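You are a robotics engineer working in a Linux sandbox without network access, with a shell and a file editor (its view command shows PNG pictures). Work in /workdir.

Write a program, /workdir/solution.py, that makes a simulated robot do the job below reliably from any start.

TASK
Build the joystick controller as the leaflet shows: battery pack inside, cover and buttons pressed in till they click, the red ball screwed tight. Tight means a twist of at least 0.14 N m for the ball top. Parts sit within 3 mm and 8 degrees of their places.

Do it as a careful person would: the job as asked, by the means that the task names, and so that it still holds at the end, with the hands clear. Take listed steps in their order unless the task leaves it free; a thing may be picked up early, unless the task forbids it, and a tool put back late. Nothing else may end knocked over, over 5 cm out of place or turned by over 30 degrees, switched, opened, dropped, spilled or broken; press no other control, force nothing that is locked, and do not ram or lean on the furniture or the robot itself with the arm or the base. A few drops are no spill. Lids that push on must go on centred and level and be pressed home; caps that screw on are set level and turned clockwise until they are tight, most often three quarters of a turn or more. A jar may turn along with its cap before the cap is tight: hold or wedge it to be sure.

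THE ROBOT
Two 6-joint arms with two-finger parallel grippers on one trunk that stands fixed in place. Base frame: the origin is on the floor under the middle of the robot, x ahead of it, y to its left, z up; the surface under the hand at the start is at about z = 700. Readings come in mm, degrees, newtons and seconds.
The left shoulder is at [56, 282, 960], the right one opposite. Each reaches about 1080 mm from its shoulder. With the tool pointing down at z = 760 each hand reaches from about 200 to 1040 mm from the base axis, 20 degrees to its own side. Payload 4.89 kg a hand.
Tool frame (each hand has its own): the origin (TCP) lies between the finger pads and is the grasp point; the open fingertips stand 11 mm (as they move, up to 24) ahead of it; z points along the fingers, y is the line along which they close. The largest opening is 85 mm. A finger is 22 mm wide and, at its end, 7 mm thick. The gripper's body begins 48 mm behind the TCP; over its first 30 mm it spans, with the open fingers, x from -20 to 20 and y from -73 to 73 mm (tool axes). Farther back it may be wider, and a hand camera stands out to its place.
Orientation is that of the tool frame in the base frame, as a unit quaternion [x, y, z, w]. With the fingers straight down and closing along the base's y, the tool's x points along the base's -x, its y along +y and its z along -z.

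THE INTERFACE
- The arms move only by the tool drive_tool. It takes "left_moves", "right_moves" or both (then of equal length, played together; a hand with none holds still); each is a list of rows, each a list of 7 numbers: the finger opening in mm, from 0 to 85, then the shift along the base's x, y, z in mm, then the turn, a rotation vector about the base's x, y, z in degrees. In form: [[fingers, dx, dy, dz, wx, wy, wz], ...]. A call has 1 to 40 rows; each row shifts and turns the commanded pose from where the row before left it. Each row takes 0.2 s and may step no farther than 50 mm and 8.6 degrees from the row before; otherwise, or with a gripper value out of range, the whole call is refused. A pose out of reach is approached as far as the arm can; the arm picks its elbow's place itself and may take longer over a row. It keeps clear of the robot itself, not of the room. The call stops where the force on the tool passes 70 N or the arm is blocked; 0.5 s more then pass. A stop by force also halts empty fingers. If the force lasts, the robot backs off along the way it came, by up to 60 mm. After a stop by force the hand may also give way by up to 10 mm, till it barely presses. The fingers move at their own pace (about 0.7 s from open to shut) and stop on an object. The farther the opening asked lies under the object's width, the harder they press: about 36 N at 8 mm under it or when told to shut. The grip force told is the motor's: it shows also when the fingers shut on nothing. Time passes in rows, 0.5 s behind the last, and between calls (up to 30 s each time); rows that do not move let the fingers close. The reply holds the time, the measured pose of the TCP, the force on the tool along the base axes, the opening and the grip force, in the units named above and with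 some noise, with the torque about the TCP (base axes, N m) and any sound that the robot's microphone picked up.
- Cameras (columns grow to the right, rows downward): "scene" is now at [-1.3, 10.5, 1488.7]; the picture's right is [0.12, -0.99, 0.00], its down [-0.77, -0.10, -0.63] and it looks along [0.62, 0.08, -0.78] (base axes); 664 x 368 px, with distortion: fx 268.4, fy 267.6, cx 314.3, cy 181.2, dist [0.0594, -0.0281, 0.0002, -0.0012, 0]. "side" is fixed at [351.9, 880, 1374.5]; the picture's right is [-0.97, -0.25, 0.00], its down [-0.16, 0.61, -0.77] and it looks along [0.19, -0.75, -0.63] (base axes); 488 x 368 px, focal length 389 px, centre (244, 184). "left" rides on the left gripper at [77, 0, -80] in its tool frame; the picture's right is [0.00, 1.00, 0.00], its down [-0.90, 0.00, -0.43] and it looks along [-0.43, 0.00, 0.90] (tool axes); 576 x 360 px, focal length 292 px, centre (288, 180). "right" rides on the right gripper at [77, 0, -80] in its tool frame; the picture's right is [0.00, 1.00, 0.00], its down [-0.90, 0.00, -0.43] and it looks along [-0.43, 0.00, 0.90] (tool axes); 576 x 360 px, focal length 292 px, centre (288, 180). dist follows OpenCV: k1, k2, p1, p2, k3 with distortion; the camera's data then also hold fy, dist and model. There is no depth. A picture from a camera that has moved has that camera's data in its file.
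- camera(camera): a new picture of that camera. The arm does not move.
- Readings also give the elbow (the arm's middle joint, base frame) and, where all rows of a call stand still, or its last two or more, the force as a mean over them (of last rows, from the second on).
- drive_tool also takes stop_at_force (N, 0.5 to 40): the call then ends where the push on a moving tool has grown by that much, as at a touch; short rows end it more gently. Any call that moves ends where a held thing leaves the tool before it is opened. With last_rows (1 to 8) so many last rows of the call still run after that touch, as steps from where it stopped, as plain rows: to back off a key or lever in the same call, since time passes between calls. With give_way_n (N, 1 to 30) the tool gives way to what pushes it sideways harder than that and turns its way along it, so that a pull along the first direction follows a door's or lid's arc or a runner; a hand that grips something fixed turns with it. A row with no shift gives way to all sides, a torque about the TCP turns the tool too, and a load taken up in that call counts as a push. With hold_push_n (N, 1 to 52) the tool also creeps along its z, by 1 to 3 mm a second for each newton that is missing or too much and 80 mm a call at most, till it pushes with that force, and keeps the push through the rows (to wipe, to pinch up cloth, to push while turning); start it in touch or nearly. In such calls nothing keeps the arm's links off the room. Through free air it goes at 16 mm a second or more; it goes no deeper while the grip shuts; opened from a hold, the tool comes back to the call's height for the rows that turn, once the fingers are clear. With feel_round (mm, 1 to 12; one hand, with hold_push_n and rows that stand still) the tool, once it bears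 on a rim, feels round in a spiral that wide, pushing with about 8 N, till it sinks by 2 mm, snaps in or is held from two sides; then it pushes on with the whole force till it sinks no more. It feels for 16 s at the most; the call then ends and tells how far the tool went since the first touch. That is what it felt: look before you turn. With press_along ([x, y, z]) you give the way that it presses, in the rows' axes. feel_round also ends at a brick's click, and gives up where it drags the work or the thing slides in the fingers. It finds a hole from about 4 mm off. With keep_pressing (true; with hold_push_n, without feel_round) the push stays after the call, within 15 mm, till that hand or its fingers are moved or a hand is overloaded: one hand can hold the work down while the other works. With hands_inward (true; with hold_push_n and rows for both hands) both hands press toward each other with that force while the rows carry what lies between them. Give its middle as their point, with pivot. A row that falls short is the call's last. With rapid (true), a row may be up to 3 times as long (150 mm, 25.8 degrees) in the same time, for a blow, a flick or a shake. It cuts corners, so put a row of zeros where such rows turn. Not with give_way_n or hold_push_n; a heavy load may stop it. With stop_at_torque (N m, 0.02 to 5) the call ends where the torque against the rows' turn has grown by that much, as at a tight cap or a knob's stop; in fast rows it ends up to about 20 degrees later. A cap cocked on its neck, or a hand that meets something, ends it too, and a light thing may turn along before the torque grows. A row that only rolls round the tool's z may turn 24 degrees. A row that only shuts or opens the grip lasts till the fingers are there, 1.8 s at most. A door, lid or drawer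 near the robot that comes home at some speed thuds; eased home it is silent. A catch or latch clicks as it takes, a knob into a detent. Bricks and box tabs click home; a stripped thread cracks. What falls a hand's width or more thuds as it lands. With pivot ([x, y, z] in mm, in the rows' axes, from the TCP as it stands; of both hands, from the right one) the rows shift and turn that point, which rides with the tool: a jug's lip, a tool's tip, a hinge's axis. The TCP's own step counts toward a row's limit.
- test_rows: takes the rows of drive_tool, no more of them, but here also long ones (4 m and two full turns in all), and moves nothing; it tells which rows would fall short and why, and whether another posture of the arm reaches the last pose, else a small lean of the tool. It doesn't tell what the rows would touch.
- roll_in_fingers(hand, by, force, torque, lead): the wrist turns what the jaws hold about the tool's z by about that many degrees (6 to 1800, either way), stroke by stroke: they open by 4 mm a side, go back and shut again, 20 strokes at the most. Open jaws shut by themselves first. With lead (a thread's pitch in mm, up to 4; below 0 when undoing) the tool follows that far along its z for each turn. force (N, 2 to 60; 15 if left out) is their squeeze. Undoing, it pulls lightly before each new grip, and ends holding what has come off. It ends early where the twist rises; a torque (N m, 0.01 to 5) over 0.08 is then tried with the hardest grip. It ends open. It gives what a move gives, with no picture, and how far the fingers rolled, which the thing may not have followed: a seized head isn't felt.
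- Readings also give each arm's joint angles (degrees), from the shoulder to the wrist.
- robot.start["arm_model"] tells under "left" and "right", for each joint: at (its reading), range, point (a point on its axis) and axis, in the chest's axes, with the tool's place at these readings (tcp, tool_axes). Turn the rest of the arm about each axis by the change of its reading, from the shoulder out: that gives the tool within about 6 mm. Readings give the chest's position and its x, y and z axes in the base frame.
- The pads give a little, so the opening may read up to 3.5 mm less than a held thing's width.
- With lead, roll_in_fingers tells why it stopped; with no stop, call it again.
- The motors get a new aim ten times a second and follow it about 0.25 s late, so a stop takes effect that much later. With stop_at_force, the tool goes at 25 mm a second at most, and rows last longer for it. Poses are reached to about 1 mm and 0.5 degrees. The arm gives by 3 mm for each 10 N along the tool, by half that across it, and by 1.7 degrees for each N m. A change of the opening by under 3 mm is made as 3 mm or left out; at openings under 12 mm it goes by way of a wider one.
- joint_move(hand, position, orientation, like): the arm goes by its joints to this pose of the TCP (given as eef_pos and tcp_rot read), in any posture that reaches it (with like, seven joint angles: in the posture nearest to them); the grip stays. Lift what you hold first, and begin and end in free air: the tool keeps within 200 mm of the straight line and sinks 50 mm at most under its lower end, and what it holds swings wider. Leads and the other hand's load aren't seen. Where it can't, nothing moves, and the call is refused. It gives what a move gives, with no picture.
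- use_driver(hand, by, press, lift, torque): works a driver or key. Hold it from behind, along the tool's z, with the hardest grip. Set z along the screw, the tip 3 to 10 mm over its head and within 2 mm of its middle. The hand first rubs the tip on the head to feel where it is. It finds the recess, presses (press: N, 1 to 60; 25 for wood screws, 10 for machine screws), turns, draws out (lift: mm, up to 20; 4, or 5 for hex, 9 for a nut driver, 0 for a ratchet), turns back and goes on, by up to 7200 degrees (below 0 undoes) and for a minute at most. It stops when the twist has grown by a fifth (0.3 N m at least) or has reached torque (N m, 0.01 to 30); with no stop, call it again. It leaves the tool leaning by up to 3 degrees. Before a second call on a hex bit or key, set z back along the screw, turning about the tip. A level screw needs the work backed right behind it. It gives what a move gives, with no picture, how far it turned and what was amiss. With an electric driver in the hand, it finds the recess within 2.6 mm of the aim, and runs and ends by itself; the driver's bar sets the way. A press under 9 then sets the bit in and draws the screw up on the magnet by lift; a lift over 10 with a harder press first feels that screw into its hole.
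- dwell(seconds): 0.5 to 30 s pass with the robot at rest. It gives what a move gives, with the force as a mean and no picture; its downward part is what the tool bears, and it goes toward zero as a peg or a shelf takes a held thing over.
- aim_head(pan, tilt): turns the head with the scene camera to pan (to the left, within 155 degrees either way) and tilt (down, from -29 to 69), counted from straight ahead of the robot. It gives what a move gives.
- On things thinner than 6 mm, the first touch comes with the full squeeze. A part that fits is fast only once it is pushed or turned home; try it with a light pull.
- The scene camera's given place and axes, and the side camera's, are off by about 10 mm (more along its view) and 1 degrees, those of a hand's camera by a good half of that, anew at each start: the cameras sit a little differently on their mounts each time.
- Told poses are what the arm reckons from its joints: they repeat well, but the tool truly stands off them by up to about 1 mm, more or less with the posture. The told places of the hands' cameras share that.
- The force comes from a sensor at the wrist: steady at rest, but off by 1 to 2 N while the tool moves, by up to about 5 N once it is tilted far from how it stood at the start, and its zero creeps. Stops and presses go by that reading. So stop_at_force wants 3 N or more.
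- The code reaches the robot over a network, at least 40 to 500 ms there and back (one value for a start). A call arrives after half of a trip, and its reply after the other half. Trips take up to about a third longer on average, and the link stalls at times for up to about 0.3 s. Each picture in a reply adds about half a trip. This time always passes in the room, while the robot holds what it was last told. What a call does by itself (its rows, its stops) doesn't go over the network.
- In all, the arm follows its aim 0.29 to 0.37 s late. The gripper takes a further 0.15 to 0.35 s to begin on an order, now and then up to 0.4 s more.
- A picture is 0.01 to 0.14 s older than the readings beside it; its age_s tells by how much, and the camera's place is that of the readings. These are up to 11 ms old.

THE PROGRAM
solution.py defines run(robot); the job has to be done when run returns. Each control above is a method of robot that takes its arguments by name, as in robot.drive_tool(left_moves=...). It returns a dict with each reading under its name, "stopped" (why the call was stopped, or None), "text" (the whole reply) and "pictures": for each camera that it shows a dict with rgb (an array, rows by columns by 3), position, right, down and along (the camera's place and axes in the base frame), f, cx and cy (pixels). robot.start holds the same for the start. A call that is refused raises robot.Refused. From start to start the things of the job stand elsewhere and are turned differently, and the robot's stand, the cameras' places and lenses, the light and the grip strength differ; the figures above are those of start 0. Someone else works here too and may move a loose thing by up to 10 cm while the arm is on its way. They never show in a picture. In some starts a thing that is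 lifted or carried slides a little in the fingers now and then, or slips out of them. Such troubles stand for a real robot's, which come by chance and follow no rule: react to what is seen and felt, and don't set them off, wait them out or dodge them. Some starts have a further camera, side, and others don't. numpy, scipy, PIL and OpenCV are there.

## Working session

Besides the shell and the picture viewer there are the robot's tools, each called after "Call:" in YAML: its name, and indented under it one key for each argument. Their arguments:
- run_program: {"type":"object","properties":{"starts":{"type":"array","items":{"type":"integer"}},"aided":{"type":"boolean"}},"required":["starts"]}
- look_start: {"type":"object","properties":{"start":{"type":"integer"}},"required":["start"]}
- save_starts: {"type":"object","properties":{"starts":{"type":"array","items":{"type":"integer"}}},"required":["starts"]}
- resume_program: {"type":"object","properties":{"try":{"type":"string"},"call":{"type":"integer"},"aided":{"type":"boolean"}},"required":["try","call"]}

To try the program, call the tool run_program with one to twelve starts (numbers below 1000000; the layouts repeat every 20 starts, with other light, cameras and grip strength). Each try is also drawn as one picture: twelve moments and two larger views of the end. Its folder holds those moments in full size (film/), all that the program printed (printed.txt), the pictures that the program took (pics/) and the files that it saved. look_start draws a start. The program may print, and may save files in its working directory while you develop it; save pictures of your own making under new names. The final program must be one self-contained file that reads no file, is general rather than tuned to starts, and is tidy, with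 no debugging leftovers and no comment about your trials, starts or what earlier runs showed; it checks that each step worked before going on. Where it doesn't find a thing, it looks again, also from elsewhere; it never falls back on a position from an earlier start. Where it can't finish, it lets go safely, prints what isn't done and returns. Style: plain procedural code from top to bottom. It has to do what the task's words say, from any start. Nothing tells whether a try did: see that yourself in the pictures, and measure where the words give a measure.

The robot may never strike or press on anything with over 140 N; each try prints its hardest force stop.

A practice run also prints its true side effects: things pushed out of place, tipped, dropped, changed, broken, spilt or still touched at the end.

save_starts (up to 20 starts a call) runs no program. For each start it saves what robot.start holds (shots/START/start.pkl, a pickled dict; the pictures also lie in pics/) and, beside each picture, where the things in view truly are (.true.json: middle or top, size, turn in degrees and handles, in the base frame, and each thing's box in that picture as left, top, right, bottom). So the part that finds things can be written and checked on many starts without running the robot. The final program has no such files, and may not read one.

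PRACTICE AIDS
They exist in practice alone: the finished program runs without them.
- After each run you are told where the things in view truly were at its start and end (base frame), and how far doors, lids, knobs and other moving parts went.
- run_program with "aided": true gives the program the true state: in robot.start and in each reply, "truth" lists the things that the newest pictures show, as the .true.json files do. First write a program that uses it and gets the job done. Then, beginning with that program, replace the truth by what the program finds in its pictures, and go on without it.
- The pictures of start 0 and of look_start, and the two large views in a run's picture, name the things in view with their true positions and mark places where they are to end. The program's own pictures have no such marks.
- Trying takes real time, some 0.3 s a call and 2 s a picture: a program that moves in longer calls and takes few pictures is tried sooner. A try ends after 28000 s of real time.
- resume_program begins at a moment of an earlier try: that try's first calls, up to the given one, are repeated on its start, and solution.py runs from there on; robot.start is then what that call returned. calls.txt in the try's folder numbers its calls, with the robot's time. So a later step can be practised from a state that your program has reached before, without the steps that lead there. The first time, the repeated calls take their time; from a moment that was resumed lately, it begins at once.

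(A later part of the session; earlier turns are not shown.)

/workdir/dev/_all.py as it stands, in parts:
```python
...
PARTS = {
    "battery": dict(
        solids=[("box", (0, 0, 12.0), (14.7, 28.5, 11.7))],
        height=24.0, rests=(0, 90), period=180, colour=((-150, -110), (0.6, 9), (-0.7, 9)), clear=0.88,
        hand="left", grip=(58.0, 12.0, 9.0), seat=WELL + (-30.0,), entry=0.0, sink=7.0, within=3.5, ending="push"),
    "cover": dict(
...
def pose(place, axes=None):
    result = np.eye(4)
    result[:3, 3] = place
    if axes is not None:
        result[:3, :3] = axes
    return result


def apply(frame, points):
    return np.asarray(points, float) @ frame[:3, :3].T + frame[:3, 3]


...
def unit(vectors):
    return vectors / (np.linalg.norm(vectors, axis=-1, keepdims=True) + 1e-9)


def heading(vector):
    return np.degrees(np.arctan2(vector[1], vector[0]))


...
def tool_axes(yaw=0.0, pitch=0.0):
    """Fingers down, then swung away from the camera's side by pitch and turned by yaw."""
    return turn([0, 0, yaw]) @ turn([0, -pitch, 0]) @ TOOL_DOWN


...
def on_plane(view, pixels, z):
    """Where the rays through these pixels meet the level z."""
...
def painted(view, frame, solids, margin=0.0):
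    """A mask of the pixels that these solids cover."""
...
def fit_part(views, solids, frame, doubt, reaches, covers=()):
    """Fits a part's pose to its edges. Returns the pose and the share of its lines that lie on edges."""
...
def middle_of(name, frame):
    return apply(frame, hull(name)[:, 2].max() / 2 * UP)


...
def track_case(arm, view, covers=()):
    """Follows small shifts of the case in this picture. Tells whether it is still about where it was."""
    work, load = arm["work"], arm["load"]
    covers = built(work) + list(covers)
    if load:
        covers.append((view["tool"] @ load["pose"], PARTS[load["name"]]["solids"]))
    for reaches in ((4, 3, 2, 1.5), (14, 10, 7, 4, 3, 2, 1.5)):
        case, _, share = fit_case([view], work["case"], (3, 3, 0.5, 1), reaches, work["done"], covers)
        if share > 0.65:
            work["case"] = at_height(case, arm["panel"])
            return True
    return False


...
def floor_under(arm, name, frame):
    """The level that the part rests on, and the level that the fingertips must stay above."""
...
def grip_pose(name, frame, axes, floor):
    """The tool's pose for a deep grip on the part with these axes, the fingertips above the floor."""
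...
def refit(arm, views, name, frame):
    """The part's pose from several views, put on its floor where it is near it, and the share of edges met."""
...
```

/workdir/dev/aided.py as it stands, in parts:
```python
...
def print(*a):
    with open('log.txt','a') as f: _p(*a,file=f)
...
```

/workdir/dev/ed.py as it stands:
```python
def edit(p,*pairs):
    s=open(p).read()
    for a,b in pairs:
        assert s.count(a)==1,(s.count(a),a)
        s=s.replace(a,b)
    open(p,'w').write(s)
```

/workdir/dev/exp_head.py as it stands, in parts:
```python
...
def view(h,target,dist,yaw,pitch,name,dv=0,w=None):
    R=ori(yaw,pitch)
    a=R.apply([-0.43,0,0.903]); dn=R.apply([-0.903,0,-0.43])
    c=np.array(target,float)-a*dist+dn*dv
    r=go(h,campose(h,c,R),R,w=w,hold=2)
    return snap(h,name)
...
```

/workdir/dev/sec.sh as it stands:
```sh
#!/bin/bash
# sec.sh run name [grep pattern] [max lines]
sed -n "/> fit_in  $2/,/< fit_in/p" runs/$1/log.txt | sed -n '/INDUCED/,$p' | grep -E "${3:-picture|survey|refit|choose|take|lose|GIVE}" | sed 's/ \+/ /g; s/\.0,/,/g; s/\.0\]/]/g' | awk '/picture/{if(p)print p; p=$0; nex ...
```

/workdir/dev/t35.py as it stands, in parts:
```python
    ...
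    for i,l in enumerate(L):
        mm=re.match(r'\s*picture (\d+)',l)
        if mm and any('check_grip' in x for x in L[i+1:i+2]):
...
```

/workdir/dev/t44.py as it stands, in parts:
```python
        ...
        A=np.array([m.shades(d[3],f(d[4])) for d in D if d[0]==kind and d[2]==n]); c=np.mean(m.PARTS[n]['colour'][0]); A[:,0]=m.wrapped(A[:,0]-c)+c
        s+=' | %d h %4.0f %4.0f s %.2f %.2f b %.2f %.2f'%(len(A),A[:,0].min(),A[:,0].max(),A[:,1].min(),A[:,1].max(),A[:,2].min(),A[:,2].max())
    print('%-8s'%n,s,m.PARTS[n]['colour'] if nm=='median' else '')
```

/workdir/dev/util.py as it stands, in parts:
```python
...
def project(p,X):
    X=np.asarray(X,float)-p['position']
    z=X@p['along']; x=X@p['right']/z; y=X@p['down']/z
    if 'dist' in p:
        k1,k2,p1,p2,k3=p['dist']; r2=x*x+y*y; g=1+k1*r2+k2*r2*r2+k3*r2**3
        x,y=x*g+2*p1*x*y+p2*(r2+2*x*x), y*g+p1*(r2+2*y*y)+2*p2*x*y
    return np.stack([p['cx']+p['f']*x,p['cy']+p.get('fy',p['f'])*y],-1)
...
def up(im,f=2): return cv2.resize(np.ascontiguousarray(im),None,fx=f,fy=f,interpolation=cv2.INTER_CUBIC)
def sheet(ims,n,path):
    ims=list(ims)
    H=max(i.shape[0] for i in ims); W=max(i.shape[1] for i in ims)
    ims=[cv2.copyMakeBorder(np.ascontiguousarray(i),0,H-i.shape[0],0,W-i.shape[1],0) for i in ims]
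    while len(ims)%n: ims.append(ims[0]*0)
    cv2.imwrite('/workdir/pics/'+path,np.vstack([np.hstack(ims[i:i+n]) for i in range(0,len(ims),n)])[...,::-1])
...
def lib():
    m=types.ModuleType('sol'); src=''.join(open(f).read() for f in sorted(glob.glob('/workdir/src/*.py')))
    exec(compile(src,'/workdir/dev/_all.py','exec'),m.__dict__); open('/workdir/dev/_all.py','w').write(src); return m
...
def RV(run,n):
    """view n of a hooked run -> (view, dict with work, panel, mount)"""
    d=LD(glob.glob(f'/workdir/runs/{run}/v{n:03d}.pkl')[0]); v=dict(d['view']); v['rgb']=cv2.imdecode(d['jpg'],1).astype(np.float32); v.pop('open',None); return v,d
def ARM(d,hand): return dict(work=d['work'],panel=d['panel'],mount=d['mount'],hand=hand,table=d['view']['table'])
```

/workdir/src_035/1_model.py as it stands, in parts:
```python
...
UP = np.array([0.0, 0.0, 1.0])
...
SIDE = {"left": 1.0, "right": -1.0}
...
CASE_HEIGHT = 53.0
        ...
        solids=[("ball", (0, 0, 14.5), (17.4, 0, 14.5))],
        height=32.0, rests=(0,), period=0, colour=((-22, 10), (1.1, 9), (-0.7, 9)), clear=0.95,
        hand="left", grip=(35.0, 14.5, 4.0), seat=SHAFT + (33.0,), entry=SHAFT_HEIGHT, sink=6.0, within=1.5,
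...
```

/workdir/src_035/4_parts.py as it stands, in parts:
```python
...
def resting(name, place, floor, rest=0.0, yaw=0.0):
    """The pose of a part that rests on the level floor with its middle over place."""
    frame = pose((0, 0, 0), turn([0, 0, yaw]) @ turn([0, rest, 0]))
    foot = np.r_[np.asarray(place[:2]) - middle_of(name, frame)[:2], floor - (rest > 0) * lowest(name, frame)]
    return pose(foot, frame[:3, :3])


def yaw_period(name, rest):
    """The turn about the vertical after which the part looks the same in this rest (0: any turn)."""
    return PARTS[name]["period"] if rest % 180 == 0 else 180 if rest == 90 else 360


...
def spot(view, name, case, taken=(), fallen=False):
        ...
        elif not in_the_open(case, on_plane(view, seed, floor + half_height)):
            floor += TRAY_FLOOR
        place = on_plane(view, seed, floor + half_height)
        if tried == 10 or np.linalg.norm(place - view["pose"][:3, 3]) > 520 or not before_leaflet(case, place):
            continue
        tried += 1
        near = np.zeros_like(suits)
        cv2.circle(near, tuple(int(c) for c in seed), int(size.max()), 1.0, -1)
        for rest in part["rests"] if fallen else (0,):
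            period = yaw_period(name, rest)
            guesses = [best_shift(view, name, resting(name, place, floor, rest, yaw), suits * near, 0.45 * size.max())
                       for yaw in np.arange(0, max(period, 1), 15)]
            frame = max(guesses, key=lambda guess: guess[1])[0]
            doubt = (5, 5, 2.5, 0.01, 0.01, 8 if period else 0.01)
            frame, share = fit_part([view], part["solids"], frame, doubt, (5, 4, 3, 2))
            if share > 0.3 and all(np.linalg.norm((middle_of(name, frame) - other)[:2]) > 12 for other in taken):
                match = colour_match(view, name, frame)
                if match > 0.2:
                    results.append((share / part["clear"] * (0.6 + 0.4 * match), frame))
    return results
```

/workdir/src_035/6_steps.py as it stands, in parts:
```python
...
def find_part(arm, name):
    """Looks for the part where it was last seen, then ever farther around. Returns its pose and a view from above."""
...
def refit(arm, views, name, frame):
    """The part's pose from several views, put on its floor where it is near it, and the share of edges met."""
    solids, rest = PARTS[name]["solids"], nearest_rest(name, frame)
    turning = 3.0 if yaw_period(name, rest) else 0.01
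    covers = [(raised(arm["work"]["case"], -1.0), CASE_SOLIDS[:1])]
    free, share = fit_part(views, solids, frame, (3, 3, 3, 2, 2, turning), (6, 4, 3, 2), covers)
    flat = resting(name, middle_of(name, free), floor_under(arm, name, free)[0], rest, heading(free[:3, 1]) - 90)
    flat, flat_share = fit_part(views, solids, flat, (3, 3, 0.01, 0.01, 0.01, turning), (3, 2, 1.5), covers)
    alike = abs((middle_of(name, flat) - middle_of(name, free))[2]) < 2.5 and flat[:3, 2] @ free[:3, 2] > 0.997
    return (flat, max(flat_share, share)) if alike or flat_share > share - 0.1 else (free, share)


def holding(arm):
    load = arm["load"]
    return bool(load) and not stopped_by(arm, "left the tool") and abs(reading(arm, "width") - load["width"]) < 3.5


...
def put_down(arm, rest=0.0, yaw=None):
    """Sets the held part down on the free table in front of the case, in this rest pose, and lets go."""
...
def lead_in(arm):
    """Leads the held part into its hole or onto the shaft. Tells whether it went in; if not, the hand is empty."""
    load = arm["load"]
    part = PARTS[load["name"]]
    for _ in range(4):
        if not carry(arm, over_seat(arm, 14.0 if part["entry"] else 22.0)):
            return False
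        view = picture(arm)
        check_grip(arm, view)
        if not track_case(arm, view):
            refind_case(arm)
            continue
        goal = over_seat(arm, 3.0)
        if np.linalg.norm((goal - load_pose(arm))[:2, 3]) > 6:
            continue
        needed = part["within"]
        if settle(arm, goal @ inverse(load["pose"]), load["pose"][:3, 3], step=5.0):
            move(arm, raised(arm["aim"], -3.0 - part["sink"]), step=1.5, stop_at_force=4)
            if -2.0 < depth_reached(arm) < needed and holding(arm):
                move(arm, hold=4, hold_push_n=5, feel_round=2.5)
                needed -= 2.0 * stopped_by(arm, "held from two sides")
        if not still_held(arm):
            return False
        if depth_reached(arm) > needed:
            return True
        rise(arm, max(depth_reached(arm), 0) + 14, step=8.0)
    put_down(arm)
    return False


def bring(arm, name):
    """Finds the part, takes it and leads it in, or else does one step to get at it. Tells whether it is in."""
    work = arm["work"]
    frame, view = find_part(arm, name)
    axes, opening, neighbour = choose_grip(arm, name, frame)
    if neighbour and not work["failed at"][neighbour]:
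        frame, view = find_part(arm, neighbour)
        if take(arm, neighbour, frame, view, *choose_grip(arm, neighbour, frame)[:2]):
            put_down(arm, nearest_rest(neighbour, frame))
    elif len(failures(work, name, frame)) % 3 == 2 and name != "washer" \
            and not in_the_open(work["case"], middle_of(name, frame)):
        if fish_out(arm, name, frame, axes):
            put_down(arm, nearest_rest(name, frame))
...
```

View /workdir/pics/c.png

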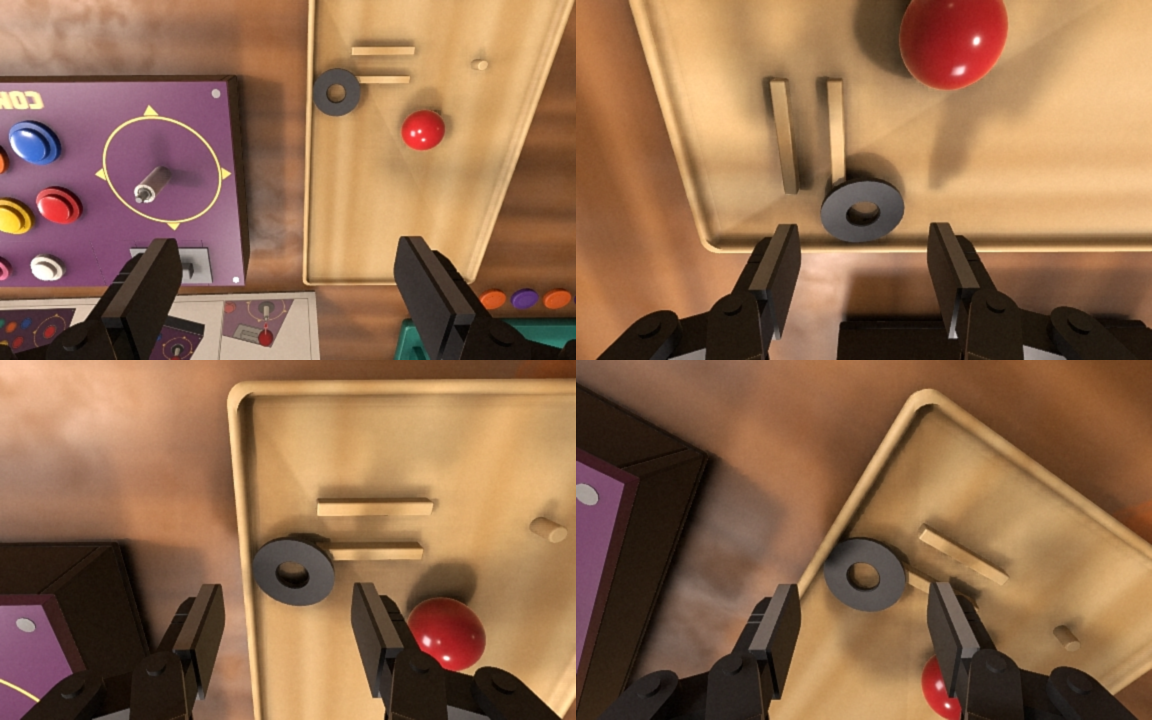

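```bash
cd /workdir && grep -m4 "stopped\|Stopped" runs/025_start9/log.txt | sed 's/ \+/ /g' | cut -c1-330; cat > /tmp/a.py <<'E'
import sys; sys.path.insert(0,'dev')
from util import *
m=lib()
for a,b in ((266,267),(268,269),(270,271),(272,273)):
    v0,d=RV('025_start9',a); v1,d=RV('025_start9',b)
    arm=ARM(d,'left'); fr=d['work']['parts']['washer']
    closer,share=m.refit(arm,[v0,v1],'washer',fr)
    newest=m.fit_part([v1],m.PARTS['washer']['solids'],closer,(0.3,)*6,(2,))[1]
    print(a,b,closer[:3,3],closer[:3,2],round(share,2),round(newest,2), 'panel',d['panel'],m.floor_under(arm,'washer',closer), m.grip_pose('washer',closer,m.tool_axes(-90),m.floor_under(arm,'washer',closer)[1])[:3,3])
    f2,s2=m.fit_part([v0,v1],m.PARTS['washer']['solids'],fr,(3,3,3,8,8,.01),(8,6,4,3,2,2))
    print('    loose',f2[:3,3],f2[:3,2],round(s2,2))
E
python3 /tmp/a.py; grep -A12 "> take washer\|> take  washer" runs/035_start57/log.txt | sed 's/ \+/ /g' | cut -c1-200
```

```text
 . drive r (0.0, array([-169.2, 60.5, -15.7, -0. , -0.8, 0.4])) at [445.7, -6.0, 804.1] F [0.0, 0.4, 0.3] w 0.0 t 1392.7 stopped in row 8 (right hand): the held thing left the tool; the commanded pose is now the measured one
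 . roll_ l None {'hand': 'left', 'by': 720, 'force': 20, 'torque': 0.2, 'lead': 1.0} at [614.9, 77.6, 819.0] F [0.5, 0.2, 0.0] w 51.2 t 2347.6 fingers rolled: 372.0 strokes: 5 stopped: the twist at the wrist rose to the torque asked for
 . drive l (0.0, array([ 0., 0., 0., 0., 0., -50.])) {'stop_at_torque': 0.45} at [615.3, 77.6, 813.7] F [0.4, 0.7, 0.0] w 34.1 t 2358.1 stopped in row 17 (left hand): the torque grew by the amount asked; the commanded pose is now the measured one
266 267 [559.67 217.77 713.41] [ 0. -0.  1.] 0.65 0.41 panel 753.4083400314555 (np.float64(713.4083400314555), np.float64(705.4083400314555)) [559.67 217.77 730.55]
    loose [559.72 218.82 710.15] [ 0.12 -0.2   0.97] 0.83
268 269 [559.74 218.68 711.35] [ 0.12 -0.16  0.98] 0.77 0.71 panel 753.4083400314555 (np.float64(705.4083400314555), np.float64(705.4083400314555)) [559.88 218.49 728.55]
    loose [559.74 219.   710.99] [ 0.13 -0.21  0.97] 0.8
270 271 [559.64 218.82 710.76] [ 0.11 -0.19  0.98] 0.81 0.78 panel 753.4083400314555 (np.float64(705.4083400314555), np.float64(705.4083400314555)) [559.78 218.6  728.55]
    loose [559.63 218.88 710.72] [ 0.12 -0.22  0.97] 0.81
272 273 [559.75 219.07 710.82] [ 0.13 -0.18  0.97] 0.8 0.82 panel 753.4083400314555 (np.float64(705.4083400314555), np.float64(705.4083400314555)) [559.91 218.85 728.55]
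    loose [559.73 219.21 710.78] [ 0.13 -0.22  0.97] 0.83
 > take washer P[584.7 284.9 711.8] z[-0. 0. 1.] y-0.0 view60 R[ 0. -0. -90.] 54.00
 . drive l (54.0, array([-25.9, 0.7, -14. , 0. , 0. , -90.1])) at [583.6, 286.0, 870.4] F [0.3, -1.2, 0.2] w 54.0 t 564.1
 . drive l (54.0, array([ 0. , 0. , -95.4, 0. , 0. , 0. ])) at [583.0, 285.8, 774.8] F [-0.1, -0.7, 0.7] w 54.0 t 565.5
 . drive l (54.0, array([ 0., 0., -25., 0., 0., 0.])) {'stop_at_force': 5} at [583.3, 286.0, 749.8] F [0.1, -0.9, 0.3] w 54.0 t 567.4
 picture 61 
 < refit washer = (P[584.9 285.1 713.3] z[-0. 0. 1.] y-0.0, 0.94)
 . drive l (54.0, array([ 0.2, 0.1, -20.5, 0. , 0. , 0. ])) {'stop_at_force': 5} at [583.4, 285.9, 730.2] F [0.1, -0.8, 0.2] w 54.0 t 571.0
 picture 62 
 < refit washer = (P[585.1 285. 713.3] z[0. 0. 1.] y-0.0, 0.92)
 . drive l (30.0, array([0., 0., 0., 0., 0., 0.])) at [583.5, 285.9, 730.3] F [0.0, -1.0, 0.7] w 40.0 t 574.1
 . drive l (30.0, array([ 0., 0., 12., 0., 0., 0.])) at [583.6, 286.0, 741.3] F [0.2, -0.8, -0.6] w 40.0 t 575.4
 . drive l (30.0, array([ 0., 0., 50., 0., 0., 0.])) at [583.0, 285.9, 791.3] F [0.1, -0.6, -0.6] w 40.0 t 576.7
 < take = True
```

```bash
cd /workdir && for r in 025_start4 025_start9; do grep -n -B7 "left the tool" runs/$r/log.txt | grep -v "refit\|case P" | sed 's/ \+/ /g; s/; the commanded.*//' | cut -c1-200; done
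```

```text
648- picture 75 [([700.0, -239.0, 721.0], -157.0, 82)]
650- . drive r (24.0, array([0., 0., 0., 0., 0., 0.])) at [699.8, -233.6, 740.2] F [-0.5, -0.2, -0.7] w 33.6 t 763.6
651- . drive r (24.0, array([ 0., 0., 12., 0., 0., 0.])) at [699.5, -233.7, 751.9] F [0.0, -0.4, -1.5] w 33.6 t 765.1
652- . drive r (24.0, array([ 0., 0., 58., 0., 0., 0.])) at [699.6, -233.5, 809.9] F [-0.1, -0.2, -1.9] w 33.6 t 766.8
653- < take = True
654- > put_down 83 -270.00
655: . drive r (24.0, array([-223.6, 288.7, 0.7, -0.3, -0.1, -19.1])) at [505.2, 16.6, 809.9] F [-0.4, -0.7, -1.6] w 24.0 t 770.1 stopped in row 14 (right hand): the held thing left the tool
--
827- picture 114 [([475.0, 50.0, 716.0], -46.0, 82)]
829- . drive r (24.0, array([0., 0., 0., 0., 0., 0.])) at [477.2, 60.5, 734.7] F [-0.5, -1.3, -1.4] w 33.2 t 991.3
830- . drive r (24.0, array([ 0., 0., 12., 0., 0., 0.])) at [477.2, 60.5, 747.1] F [-0.4, -1.5, -2.7] w 33.2 t 992.8
831- . drive r (24.0, array([ 0., 0., 63., 0., 0., 0.])) at [477.2, 60.5, 809.8] F [-0.6, -1.2, -2.3] w 33.2 t 994.5
832- < take = True
833- > put_down 0 90.00
834: . drive r (24.0, array([ -1.9, -28.4, -5.1, 82.8, -4.2, 4.2])) at [476.4, 53.2, 808.2] F [0.1, -0.1, -1.2] w 22.4 t 996.0 stopped in row 4 (right hand): the held thing left the tool
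--
1321- picture 173 [([472.0, 52.0, 716.0], 153.0, 156)]
1323- . drive l (25.0, array([0., 0., 0., 0., 0., 0.])) at [472.1, 52.7, 727.0] F [0.1, -0.6, 0.8] w 34.4 t 1635.4
1324- . drive l (25.0, array([ 0., 0., 12., 0., 0., 0.])) at [471.8, 52.3, 739.2] F [0.3, -0.2, -0.6] w 34.4 t 1636.8
1325- . drive l (25.0, array([ 0., 0., 63., 0., 0., 0.])) at [471.5, 52.5, 802.6] F [0.3, 0.1, -0.4] w 34.4 t 1638.5
1326- < take = True
1327- > lead_in 
1328: . drive l (25.0, array([ 0.1, -0.5, 34.2, 0.1, -0. , 0.1])) at [471.4, 52.7, 836.1] F [-0.6, -0.4, -0.2] w 24.8 t 1639.7 heard: thud stopped in row 3 (left hand): the held thing left the tool
--
1658- . drive l (25.0, array([0., 0., 0., 0., 0., 0.])) at [472.8, 52.3, 727.9] F [-0.3, -0.6, 1.4] w 34.8 t 2249.9
1659- . drive l (25.0, array([ 0., 0., 12., 0., 0., 0.])) at [472.8, 52.1, 739.2] F [-0.2, -0.3, -0.2] w 34.8 t 2251.3
1660- . drive l (25.0, array([ 0., 0., 63., 0., 0., 0.])) at [472.4, 52.5, 802.6] F [-0.4, -0.8, 0.5] w 34.8 t 2252.9
1661- < take = True
1662- > lead_in 
1663- . drive l (25.0, array([-0.1, -0.5, 35.1, -0.1, -0.1, 0. ])) at [472.3, 52.6, 837.4] F [-0.5, -0.5, -0.1] w 34.8 t 2254.5
1664: . drive l (25.0, array([191.1, 75.7, -0. , 0.1, -0.1, -0. ])) at [594.5, 100.4, 837.9] F [-0.9, -0.4, 0.5] w 25.2 t 2256.4 heard: thud stopped in row 6 (left hand): the held thing left the tool
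1262- picture 221 [([601.0, -59.0, 760.0], -155.0, 133)]
1263- . drive r (50.506060367652935, array([ 0., 0., -50., 0., 0., 0.])) {'stop_at_force': 5} at [594.7, -59.0, 781.3] F [-0.1, 0.1, 0.7] w 51.2 t 1386.6
1264- . drive r (0.0, array([0., 0., 2., 0., 0., 0.])) at [596.4, -58.5, 784.0] F [6.1, 2.0, 1.8] w 31.2 t 1388.3
1265- . drive r (0.0, array([ 0., 0., 12., 0., 0., 0.])) at [594.5, -59.0, 794.8] F [0.2, 0.1, -0.3] w 31.2 t 1389.6
1266- . drive r (0.0, array([ 0., 0., 23., 0., 0., 0.])) at [594.3, -59.2, 817.5] F [0.3, 0.0, -0.2] w 31.2 t 1390.7
1267- < fish_out = True
1268- > put_down 0
1269: . drive r (0.0, array([-169.2, 60.5, -15.7, -0. , -0.8, 0.4])) at [445.7, -6.0, 804.1] F [0.0, 0.4, 0.3] w 0.0 t 1392.7 stopped in row 8 (right hand): the held thing left the tool
```

```bash
cd /workdir && grep -H "CHANGED" runs/0{17,18,19,20,22,23,24,25,35}_*/log.txt | sed 's/ \+/ /g; s/runs\///; s/\/log.txt//' | cut -c1-170 | head -50; echo; grep -c "left the tool" runs/0{09,10,12,13,17,18,19,20,22,24}_*/log.txt 2>/dev/null | grep -v ":0"; echo; for r in 025_start4 025_start9 024_start4 024_start9 024_start5 019_start1 019_start12 020_start3 020_start10 020_start14; do echo $r $(grep -c "< take = True" runs/$r/log.txt); done
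```

```text
019_start12: < check_grip green P[-0.2 0. 37.9] z[ 0. -0. -1.] y0.0 CHANGED P[-0.2 0. 32.8] z[ 0. -0. -1.] y0.0
019_start12: < check_grip green P[-0.2 0. 32.8] z[ 0. -0. -1.] y0.0 CHANGED P[-2.2 0. 27. ] z[ 0.09 0. -1. ] y0.0
019_start12: < check_grip green P[ 0.1 -0. 38.4] z[ 0. 0. -1.] y0.0 CHANGED P[ 1.6 0.1 38.3] z[-0.08 0. -1. ] y-0.0
023_start30: < check_grip cover P[ 0. 0. 30.4] z[-0. -0. -1.] y0.0 CHANGED P[-0.5 -0.1 29.9] z[ 0.07 0. -1. ] y-0.0
024_start5: < check_grip battery P[-0.5 0. 28.9] z[-0. 0. -1.] y0.0 CHANGED P[-0.5 0. 33.6] z[-0. 0. -1.] y0.0
024_start5: < check_grip cover P[ 0.2 0. 29.6] z[ 0. 0. -1.] y0.0 CHANGED P[ 0.2 0. 33.4] z[ 0. 0. -1.] y0.0
024_start5: < check_grip white P[-0.4 0. 37.7] z[-0. -0. -1.] y0.0 CHANGED P[-0.4 0. 41.3] z[-0. -0. -1.] y0.0
024_start5: < check_grip pink P[ 0.3 0. 37.2] z[ 0.01 0. -1. ] y0.0 CHANGED P[ 0.3 0. 41. ] z[ 0.01 0. -1. ] y0.0
024_start5: < check_grip red P[-0.1 0. 37.6] z[-0. -0. -1.] y0.0 CHANGED P[-0.1 0. 40.7] z[-0. -0. -1.] y0.0
024_start5: < check_grip yellow P[ 0.8 0. 37.5] z[-0. -0. -1.] y0.0 CHANGED P[ 0.8 0. 41.6] z[-0. -0. -1.] y0.0
024_start5: < check_grip green P[-0.3 0. 37.9] z[-0. -0. -1.] y0.0 CHANGED P[-0.3 0. 41.4] z[-0. -0. -1.] y0.0
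024_start5: < check_grip blue P[-0.1 0. 38. ] z[-0. -0. -1.] y0.0 CHANGED P[-0.1 0. 41.1] z[-0. -0. -1.] y0.0
024_start5: < check_grip orange P[-0.7 -0. 37.6] z[ 0. 0. -1.] y0.0 CHANGED P[-0.7 0. 40.5] z[ 0. 0. -1.] y0.0
024_start5: < check_grip teal P[ 0.4 0. 37.7] z[ 0. -0. -1.] y0.0 CHANGED P[ 0.4 0. 41.2] z[ 0. -0. -1.] y0.0
024_start5: < check_grip sleeve P[-0.8 -0. 37.5] z[ 0. 0. -1.] y0.0 CHANGED P[-0.8 0. 41.4] z[ 0. 0. -1.] y0.0
024_start5: < check_grip washer P[-1.2 -0. 16.1] z[ 0.01 0. -1. ] y-180.0 CHANGED P[-1.2 0. 20. ] z[ 0.01 0. -1. ] y-180.0
024_start5: < check_grip ball P[ 0.4 -0. 26.9] z[ 0. 0. -1.] y0.0 CHANGED P[ 0.4 0. 30.4] z[ 0. 0. -1.] y0.0
024_start9: < check_grip battery P[ 1.8 0. 28. ] z[-0. -0. -1.] y0.0 CHANGED P[ 1.8 0. 29.1] z[-0. -0. -1.] y0.0
024_start9: < check_grip washer P[ 3.1 0. 19.2] z[-0.06 -0. -1. ] y0.0 CHANGED P[ 3.4 0. 15.2] z[-0.31 -0. -0.95] y0.0
035_start53: < check_grip red P[ 0.1 0. 37.3] z[ 0. -0. -1.] y0.0 CHANGED P[ 0.1 0. 39.1] z[ 0. -0. -1.] y0.0
035_start53: < check_grip yellow P[ 0. 0. 37.5] z[-0. -0. -1.] y0.0 CHANGED P[ 0. 0. 41.5] z[-0. -0. -1.] y0.0
035_start54: < check_grip battery P[-0. -0. 27.6] z[-0. 0. -1.] y0.0 CHANGED P[-0. 0. 28.7] z[-0. 0. -1.] y0.0

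runs/010_start7/log.txt:1
runs/010_start9/log.txt:1

025_start4 36
025_start9 31
024_start4 22
024_start9 28
024_start5 13
019_start1 23
019_start12 27
020_start3 10
020_start10 10
020_start14 12
```

```bash
cd /workdir && dev/sec.sh 025_start4 ball "picture|lose|put_down|< take|< lead" 90 110 | grep -v "^ *$" | awk '{k=$0; sub(/picture [0-9]+/,"",k); if(k!=p) print; p=k}' | head -70
```

```text
 > lose P[635.3 328.2 811. ] z[0. 0. 1.] y-0.8
 < lead_in = False
 picture 163 [([623, 473, 716], 153, 157)]
 < take = True
 picture 167 [([664, 129, 825], 154, 156)]
 picture 168 [([662, 130, 824], 154, 156)]
 picture 169 [([663, 128, 823], 154, 156)]
 picture 170 [([663, 127, 826], 154, 156)]
 > put_down 
 < put_down = None
 < lead_in = False
 picture 171 [([472, 52, 716], 153, 156)]
 < take = True
 > lose P[471.1 52.8 809.7] z[ 0.01 -0. 1. ] y-0.6
 < lead_in = False
 picture 174 [([464, 106, 718], -121, 46)]
 < take = True
 picture 178 [([664, 128, 827], -121, 45)]
 picture 179 [([664, 129, 828], -122, 45)]
 picture 180 [([662, 128, 826], -121, 45)]
 picture 181 [([662, 129, 826], -119, 45)]
 > put_down 
 < put_down = None
 < lead_in = False
 picture 182 [([473, 53, 718], -120, 45)]
 < take = True
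 picture 185 [([664, 128, 827], -120, 44)]
 picture 186 [([664, 129, 829], -120, 45)]
 picture 187 [([663, 129, 826], -120, 45)]
 picture 188 [([663, 130, 826], -118, 45)]
 > put_down 
 < put_down = None
 < lead_in = False
 picture 189 [([473, 53, 718], -118, 45)]
 < take = True
 picture 192 [([665, 129, 828], -119, 44)]
 picture 193 [([665, 129, 825], -118, 44)]
 picture 194 [([664, 129, 825], -118, 44)]
 picture 195 [([665, 129, 828], -118, 44)]
 > put_down 
 < put_down = None
 < lead_in = False
 picture 196 [([472, 51, 718], -118, 45)]
 < take = True
 picture 199 [([664, 129, 827], -118, 44)]
 picture 200 [([663, 129, 826], -117, 44)]
 picture 201 [([665, 128, 825], -117, 44)]
 picture 202 [([662, 129, 825], -116, 44)]
 > put_down 
 < put_down = None
 < lead_in = False
 picture 203 [([473, 52, 718], -116, 45)]
 < take = True
 > lose P[594.7 100.3 810.6] z[0. 0. 1.] y-0.7
 < lead_in = False
 picture 206 [([545, 104, 716], 155, 0)]
 < take = True
 picture 211 [([664, 129, 825], 155, 0)]
 < lead_in = True
```

```bash
cd /workdir && cat > dev/t50.py <<'E'
import sys,re; sys.path.insert(0,'dev')
from util import *
m=lib()
def hole(view, frame):
    solid=m.PARTS['ball']['solids'][0]
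    middle,radius,eye=m.apply(frame,solid[1]),solid[2][0],view['pose'][:3,3]
    red=view['rgb'][...,0]
    size=int(0.7*radius*view['f'][0]/np.linalg.norm(middle-eye))|1
    around=cv2.morphologyEx(red,cv2.MORPH_CLOSE,cv2.getStructuringElement(cv2.MORPH_ELLIPSE,(size,size)))
    dark=cv2.GaussianBlur((around-red)/(around+10),(0,0),size/8)*m.painted(view,frame,[solid],-2.0)
    pixel=np.array(np.unravel_index(dark.argmax(),dark.shape))[::-1]+0.5
    ray=m.unit(m.on_plane(view,pixel,middle[2])-eye)
    aside=eye+ray*((middle-eye)@ray)-middle
    top=m.unit(ray*np.sqrt(max(radius**2-aside@aside,0))-aside)
    return dark.max(),np.degrees(np.arccos(top[2])),m.heading(top),pixel
ims=[]
for run in ['025_start4']+[d.split('/')[1] for d in sorted(glob.glob('runs/035_*')+glob.glob('runs/023_*'))]:
    txt=open(f'runs/{run}/log.txt').read()
    for g in re.finditer(r'> take +ball P\[([^\]]*)\].*view(\d+)',txt):
        n=int(g.group(2)); v,d=RV(run,n); fr=m.pose([float(x) for x in g.group(1).split()])
        r=hole(v,fr); print(run,n,'%.2f tilt %.0f yaw %.0f'%r[:3])
        c=m.project(v,m.middle_of('ball',fr)).astype(int)
        im=np.clip(v['rgb'],0,255).astype(np.uint8).copy()
        im=up(im[max(c[1]-32,0):c[1]+32,c[0]-32:c[0]+32],3); ims.append(im)
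sheet(ims[:28],7,'c.png')
E
python3 dev/t50.py
```

```text
025_start4 160 0.10 tilt 116 yaw -65
025_start4 164 0.71 tilt 160 yaw -0
025_start4 171 0.69 tilt 159 yaw 12
025_start4 175 0.09 tilt 107 yaw -11
025_start4 182 0.07 tilt 108 yaw -20
025_start4 189 0.07 tilt 169 yaw 122
025_start4 196 0.06 tilt 165 yaw 107
025_start4 203 0.08 tilt 168 yaw 113
025_start4 208 0.19 tilt 109 yaw -33
023_start21 68 0.16 tilt 175 yaw 81
023_start24 66 0.10 tilt 108 yaw 12
023_start25 64 0.15 tilt 175 yaw 59
023_start27 67 0.10 tilt 111 yaw 14
023_start29 63 0.10 tilt 107 yaw -11
023_start30 68 0.13 tilt 177 yaw -1
023_start31 65 0.14 tilt 110 yaw 8
023_start34 66 0.16 tilt 177 yaw 77
023_start36 63 0.09 tilt 106 yaw -8
023_start37 63 0.15 tilt 116 yaw -10
023_start38 64 0.19 tilt 175 yaw 73
023_start39 64 0.15 tilt 174 yaw 77
035_start40 65 0.15 tilt 122 yaw -73
035_start51 65 0.18 tilt 173 yaw 74
035_start52 65 0.10 tilt 110 yaw -7
035_start53 66 0.19 tilt 118 yaw -53
035_start54 65 0.18 tilt 175 yaw 49
035_start55 65 0.17 tilt 175 yaw 59
035_start56 68 0.14 tilt 173 yaw 77
035_start57 65 0.22 tilt 176 yaw 49
```

View /workdir/pics/c.png

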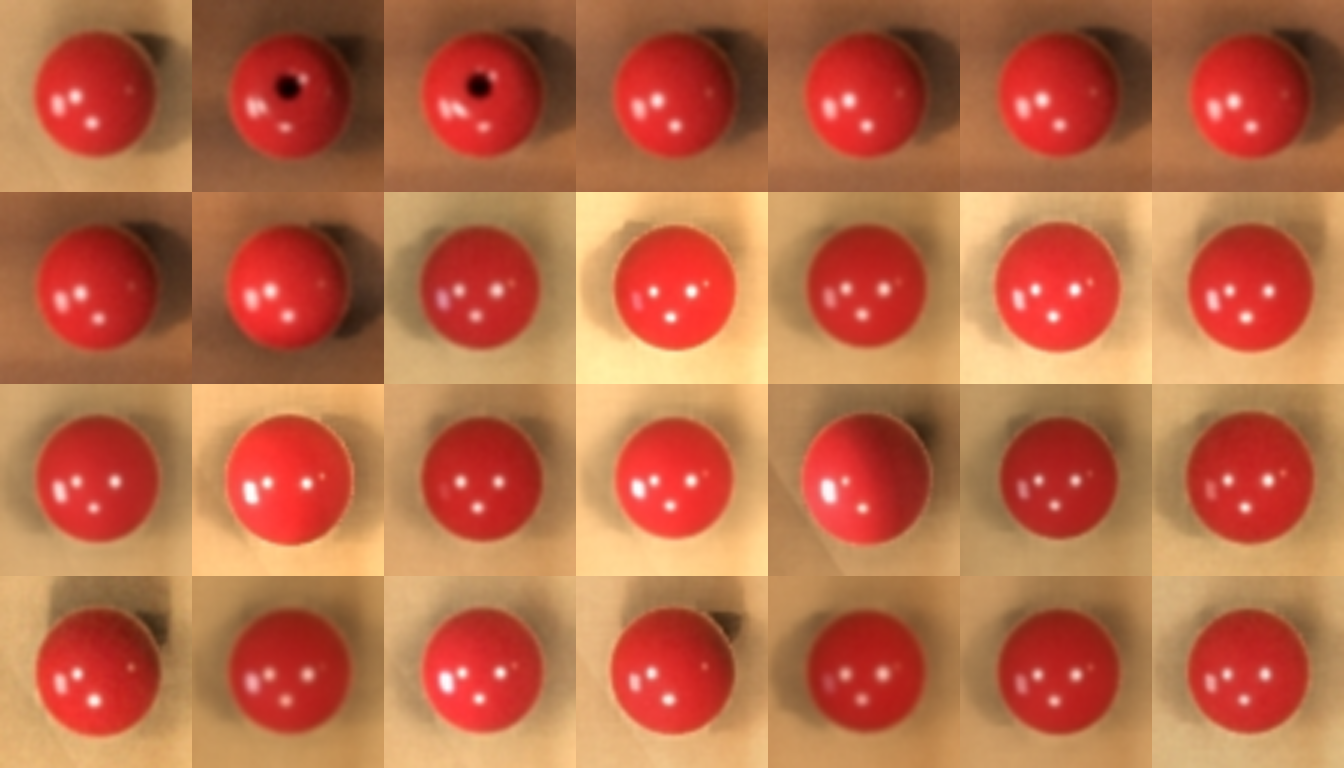

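```bash
cd /workdir && cat > /tmp/e.py <<'E'
import sys; sys.path.insert(0,'dev')
from ed import edit
edit('src/1_model.py',
('''        height=32.0, rests=(0,), period=0, colour=((-22, 10), (1.1, 9), (-0.7, 9)), clear=0.95,''',
 '''        height=32.0, rests=(0, *range(35, 180, 10)), period=0, colour=((-22, 10), (1.1, 9), (-0.7, 9)), clear=0.95,'''))
edit('src/4_parts.py',
('''        for rest in part["rests"] if fallen else (0,):''','''        for rest in part["rests"] if fallen and name != "ball" else (0,):'''),
('''                    results.append((share / part["clear"] * (0.6 + 0.4 * match), frame))
    return results
''','''                    results.append((share / part["clear"] * (0.6 + 0.4 * match), frame))
    return results


def ball_as_it_lies(view, frame, left):
    """The ball's pose with its hole where the picture shows it, or else, unless it has rolled, as it was left."""
    ball = PARTS["ball"]["solids"][0]
    middle, eye, red = apply(frame, ball[1]), view["pose"][:3, 3], view["rgb"][..., 0]
    size = int(12 * view["f"][0] / np.linalg.norm(middle - eye)) | 1
    around = cv2.morphologyEx(red, cv2.MORPH_CLOSE, cv2.getStructuringElement(cv2.MORPH_ELLIPSE, (size, size)))
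    dark = cv2.GaussianBlur((around - red) / (around + 10), (0, 0), size / 8) * painted(view, frame, [ball], -2.0)
    top = UP
    if dark.max() > 0.4:
        ray = unit(on_plane(view, np.argwhere(dark == dark.max())[0, ::-1] + 0.5, middle[2]) - eye)
        aside = eye + ray * ((middle - eye) @ ray) - middle
        top = unit(ray * np.sqrt(max(ball[2][2] ** 2 - aside @ aside, 0)) - aside)
    elif left is not None and np.linalg.norm((middle - apply(left, ball[1]))[:2]) < 8:
        top = left[:3, 2]
    if top[2] > np.cos(np.radians(30)):
        return frame
    return resting("ball", middle, frame[2, 3], np.degrees(np.arccos(top[2])), heading(top))
'''))
edit('src/6_steps.py',
('''    turning = 3.0 if yaw_period(name, rest) else 0.01
''','''    leaning, turning = 8.0 if name == "washer" else 2.0, 3.0 if yaw_period(name, rest) else 0.01
'''),
('''(3, 3, 3, 2, 2, turning), (6, 4, 3, 2), covers)''','''(3, 3, 3, leaning, leaning, turning), (6, 4, 3, 2), covers)'''),
('''    put_down(arm)
    return False


def bring(arm, name):
    """Finds the part, takes it and leads it in, or else does one step to get at it. Tells whether it is in."""
    work = arm["work"]
    frame, view = find_part(arm, name)
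''','''    put_down(arm)
    if load["name"] == "ball" and work["mishap"]:
        # Its hole may face sideways, out of sight. Taken to lie on its side, it gets turned over.
        place = middle_of("ball", work["parts"]["ball"])
        work["parts"]["ball"] = resting("ball", place, arm["panel"] - CASE_HEIGHT, 95, -90 * SIDE[arm["hand"]])
    return False


def bring(arm, name):
    """Finds the part, takes it and leads it in, or else does one step to get at it. Tells whether it is in."""
    work = arm["work"]
    left = work["parts"].get(name)
    frame, view = find_part(arm, name)
    if name == "ball" and work["mishap"]:
        frame = work["parts"][name] = ball_as_it_lies(view, frame, left)
'''),
('''    load = arm["load"]
    part = PARTS[load["name"]]
    for _ in range(4):''','''    work, load = arm["work"], arm["load"]
    part = PARTS[load["name"]]
    for _ in range(4):'''))
E
python3 /tmp/e.py && cat > dev/t51.py <<'E'
import sys,re; sys.path.insert(0,'dev')
from util import *
m=lib()
for run in ['025_start9','024_start9']+[d.split('/')[1] for d in sorted(glob.glob('runs/035_*')+glob.glob('runs/023_*'))]:
    txt=open(f'runs/{run}/log.txt').read(); out=[]
    for g in list(re.finditer(r'> take +washer P\[([^\]]*)\].*view(\d+)',txt))[:4]:
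        n=int(g.group(2)); k=int(re.search(r'picture (\d+)',txt[g.end():]).group(1))
        v0,_=RV(run,n); v1,d=RV(run,k); fr=m.pose([float(x) for x in g.group(1).split()])
        c,s=m.refit(ARM(d,'left'),[v0,v1],'washer',fr)
        old=re.search(r'< refit washer = (.*)',txt[g.end():]).group(1)
        print(run,c[:3,3].round(1),c[:3,2],'%.2f %.2f'%(s,m.fit_part([v1],m.PARTS['washer']['solids'],c,(0.3,)*6,(2,))[1]),' old',re.sub(' +',' ',old))
E
python3 dev/t51.py; awk 'length>120{print FILENAME": "FNR}' src/*.py
```

```text
025_start9 [538.1 254.  713.4] [-0.  0.  1.] 0.94 0.90  old (P[538.1 254. 713.4] z[-0. 0. 1.] y-0.0, 0.94)
025_start9 [559.7 217.8 713.4] [ 0. -0.  1.] 0.69 0.40  old (P[559.7 217.8 713.4] z[ 0. -0. 1.] y-0.1, 0.64)
025_start9 [559.7 218.9 711.1] [ 0.13 -0.21  0.97] 0.79 0.72  old (P[559.7 218.7 711.4] z[ 0.12 -0.16 0.98] y-0.5, 0.77)
025_start9 [559.6 218.9 710.7] [ 0.12 -0.22  0.97] 0.80 0.76  old (P[559.6 218.8 710.8] z[ 0.11 -0.18 0.98] y-0.6, 0.81)
024_start9 [538.3 254.1 713.2] [-0.  0.  1.] 0.94 0.91  old (P[538.3 254.1 713.2] z[-0. 0. 1.] y0.0, 0.94)
024_start9 [552.2 232.1 706.8] [ 0.09 -0.12  0.99] 0.63 0.40  old (P[552.1 232.1 706.4] z[ 0.05 -0.1 0.99] y-0.1, 0.61)
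024_start9 [551.5 232.5 711.1] [ 0.09 -0.29  0.95] 0.82 0.85  old (P[551.6 232.5 711. ] z[ 0.09 -0.26 0.96] y-0.7, 0.84)
024_start9 [551.3 232.5 711.3] [ 0.09 -0.29  0.95] 0.84 0.85  old (P[551.4 232.5 711.2] z[ 0.08 -0.26 0.96] y-0.6, 0.85)
023_start21 [585.1 234.8 712.6] [0. 0. 1.] 0.93 0.88  old (P[585.1 234.8 712.6] z[0. 0. 1.] y0.0, 0.93)
023_start24 [585.2 285.1 713.2] [-0.  0.  1.] 0.97 0.92  old (P[585.2 285.1 713.2] z[-0. 0. 1.] y-0.0, 0.97)
023_start25 [484.2 234.6 713.6] [ 0. -0.  1.] 0.92 0.90  old (P[484.2 234.6 713.6] z[ 0. -0. 1.] y-0.0, 0.93)
023_start27 [535.  335.2 713.2] [-0.  0.  1.] 0.95 0.90  old (P[535. 335.2 713.2] z[-0. 0. 1.] y-0.0, 0.95)
023_start29 [537.9 254.5 712.4] [-0.  0.  1.] 0.93 0.92  old (P[537.9 254.5 712.4] z[-0. 0. 1.] y-0.0, 0.94)
023_start30 [635.7 269.4 713.4] [0. 0. 1.] 0.93 0.91  old (P[635.7 269.4 713.4] z[0. 0. 1.] y0.0, 0.93)
023_start31 [535.  284.6 713.6] [-0.  0.  1.] 0.96 0.94  old (P[535. 284.6 713.6] z[-0. 0. 1.] y0.0, 0.96)
023_start34 [534.4 285.4 713. ] [-0.  0.  1.] 0.95 0.87  old (P[534.4 285.4 713. ] z[-0. 0. 1.] y-0.0, 0.95)
023_start36 [484.8 285.  713.5] [0. 0. 1.] 0.95 0.89  old (P[484.8 285. 713.5] z[0. 0. 1.] y0.0, 0.95)
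023_start37 [585.1 284.5 713.7] [-0.  0.  1.] 0.92 0.87  old (P[585.1 284.5 713.7] z[-0. 0. 1.] y-0.0, 0.92)
023_start38 [485.2 134.9 713.7] [0. 0. 1.] 0.90 0.79  old (P[485.2 134.9 713.7] z[0. 0. 1.] y-0.0, 0.90)
023_start39 [535.  235.1 713.7] [-0.  0.  1.] 0.96 0.92  old (P[535. 235.1 713.7] z[-0. 0. 1.] y-0.0, 0.96)
035_start40 [534.2 334.5 712.3] [-0.  0.  1.] 0.89 0.80  old (P[534.2 334.5 712.3] z[-0. 0. 1.] y-0.0, 0.89)
035_start51 [534.6 284.6 712.1] [-0.  0.  1.] 0.89 0.92  old (P[534.6 284.6 712.1] z[-0. 0. 1.] y-0.0, 0.89)
035_start52 [585.1 233.9 713.5] [-0.  0.  1.] 0.91 0.90  old (P[585.1 233.9 713.5] z[-0. 0. 1.] y0.0, 0.91)
035_start53 [587.8 222.6 713. ] [0. 0. 1.] 0.82 0.85  old (P[587.8 222.6 713. ] z[0. 0. 1.] y0.0, 0.82)
035_start54 [534.  284.8 711.5] [0. 0. 1.] 0.84 0.89  old (P[534. 284.8 711.5] z[0. 0. 1.] y0.0, 0.84)
035_start55 [634.8 235.2 711.7] [-0.  0.  1.] 0.94 0.94  old (P[634.8 235.2 711.7] z[-0. 0. 1.] y-0.0, 0.94)
035_start56 [485.1 285.4 713. ] [-0.  0.  1.] 0.94 0.94  old (P[485.1 285.4 713. ] z[-0. 0. 1.] y-0.0, 0.94)
035_start57 [584.9 285.1 713.3] [-0.  0.  1.] 0.94 0.88  old (P[584.9 285.1 713.3] z[-0. 0. 1.] y-0.0, 0.94)
```

```bash
cd /workdir && cat > dev/t52.py <<'E'
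import sys,re; sys.path.insert(0,'dev')
from util import *
m=lib()
S=m.PARTS['washer']['solids']
for run in ['025_start9','024_start9','035_start53','035_start54','023_start38']:
    txt=open(f'runs/{run}/log.txt').read(); out=[]
    for g in list(re.finditer(r'> take +washer P\[([^\]]*)\].*view(\d+)',txt))[:3]:
        n=int(g.group(2)); k=int(re.search(r'picture (\d+)',txt[g.end():]).group(1))
        v0,_=RV(run,n); v1,d=RV(run,k); fr=m.pose([float(x) for x in g.group(1).split()])
        print(run,n,fr[:3,3],re.search(r'picture \d+(.*)',txt[g.end():]).group(1))
        for lean in (2,8):
          for reaches in ((6,4,3,2),(8,6,4,3,2),(8,6,4,3,3,2),(6,6,4,4,3,2)):
            c,s=m.fit_part([v0,v1],S,fr,(3,3,3,lean,lean,.01),reaches)
            print('    ',lean,reaches,c[:3,3].round(1),c[:3,2],'%.2f %.2f'%(s,m.fit_part([v1],S,c,(0.3,)*6,(2,))[1]))
E
python3 dev/t52.py | awk '/^0/{h=$0; c++} {print}' | sed -n '10,18p;37,54p'
```

```text
025_start9 266 [559.9 218.2 710.8]  [([560.0, 219.0, 711.0], -37.0, 165)]
     2 (6, 4, 3, 2) [559.8 218.  712.2] [ 0.05 -0.06  1.  ] 0.64 0.46
     2 (8, 6, 4, 3, 2) [559.8 218.  712.2] [ 0.05 -0.07  1.  ] 0.64 0.47
     2 (8, 6, 4, 3, 3, 2) [559.8 218.  712.3] [ 0.04 -0.06  1.  ] 0.63 0.46
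     2 (6, 6, 4, 4, 3, 2) [559.8 218.  712.2] [ 0.05 -0.07  1.  ] 0.64 0.46
     8 (6, 4, 3, 2) [559.6 218.1 712.2] [ 0.11 -0.08  0.99] 0.69 0.54
     8 (8, 6, 4, 3, 2) [559.7 218.8 710.1] [ 0.12 -0.2   0.97] 0.79 0.81
     8 (8, 6, 4, 3, 3, 2) [559.7 218.8 710.2] [ 0.12 -0.2   0.97] 0.82 0.81
     8 (6, 6, 4, 4, 3, 2) [559.7 218.5 710.8] [ 0.12 -0.16  0.98] 0.74 0.68
024_start9 163 [553.1 231.8 704.7]  [([551.0, 232.0, 712.0], -97.0, 18)]
     2 (6, 4, 3, 2) [552.2 232.1 706.3] [ 0.05 -0.1   0.99] 0.62 0.38
     2 (8, 6, 4, 3, 2) [551.8 232.2 707.8] [ 0.08 -0.14  0.99] 0.62 0.39
     2 (8, 6, 4, 3, 3, 2) [551.8 232.1 708.2] [ 0.09 -0.15  0.98] 0.65 0.44
     2 (6, 6, 4, 4, 3, 2) [552.  232.1 706.7] [ 0.05 -0.1   0.99] 0.60 0.41
     8 (6, 4, 3, 2) [552.2 232.1 706.8] [ 0.09 -0.12  0.99] 0.63 0.40
     8 (8, 6, 4, 3, 2) [551.5 232.3 710.1] [ 0.12 -0.23  0.97] 0.73 0.61
     8 (8, 6, 4, 3, 3, 2) [551.3 232.3 711.1] [ 0.09 -0.29  0.95] 0.82 0.85
     8 (6, 6, 4, 4, 3, 2) [551.6 232.3 709.6] [ 0.11 -0.22  0.97] 0.67 0.59
024_start9 165 [553.2 231.9 704.6]  [([551.0, 232.0, 712.0], -97.0, 18)]
     2 (6, 4, 3, 2) [551.6 232.5 710.9] [ 0.08 -0.26  0.96] 0.84 0.87
     2 (8, 6, 4, 3, 2) [551.6 232.5 710.9] [ 0.09 -0.27  0.96] 0.84 0.87
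     2 (8, 6, 4, 3, 3, 2) [551.5 232.5 711. ] [ 0.09 -0.27  0.96] 0.84 0.86
     2 (6, 6, 4, 4, 3, 2) [551.5 232.5 711. ] [ 0.09 -0.27  0.96] 0.84 0.86
     8 (6, 4, 3, 2) [551.5 232.5 711.1] [ 0.09 -0.29  0.95] 0.82 0.85
     8 (8, 6, 4, 3, 2) [551.5 232.5 711.1] [ 0.09 -0.29  0.95] 0.82 0.85
     8 (8, 6, 4, 3, 3, 2) [551.5 232.5 711.1] [ 0.09 -0.29  0.95] 0.82 0.85
     8 (6, 6, 4, 4, 3, 2) [551.5 232.5 711.1] [ 0.09 -0.29  0.95] 0.83 0.85
```

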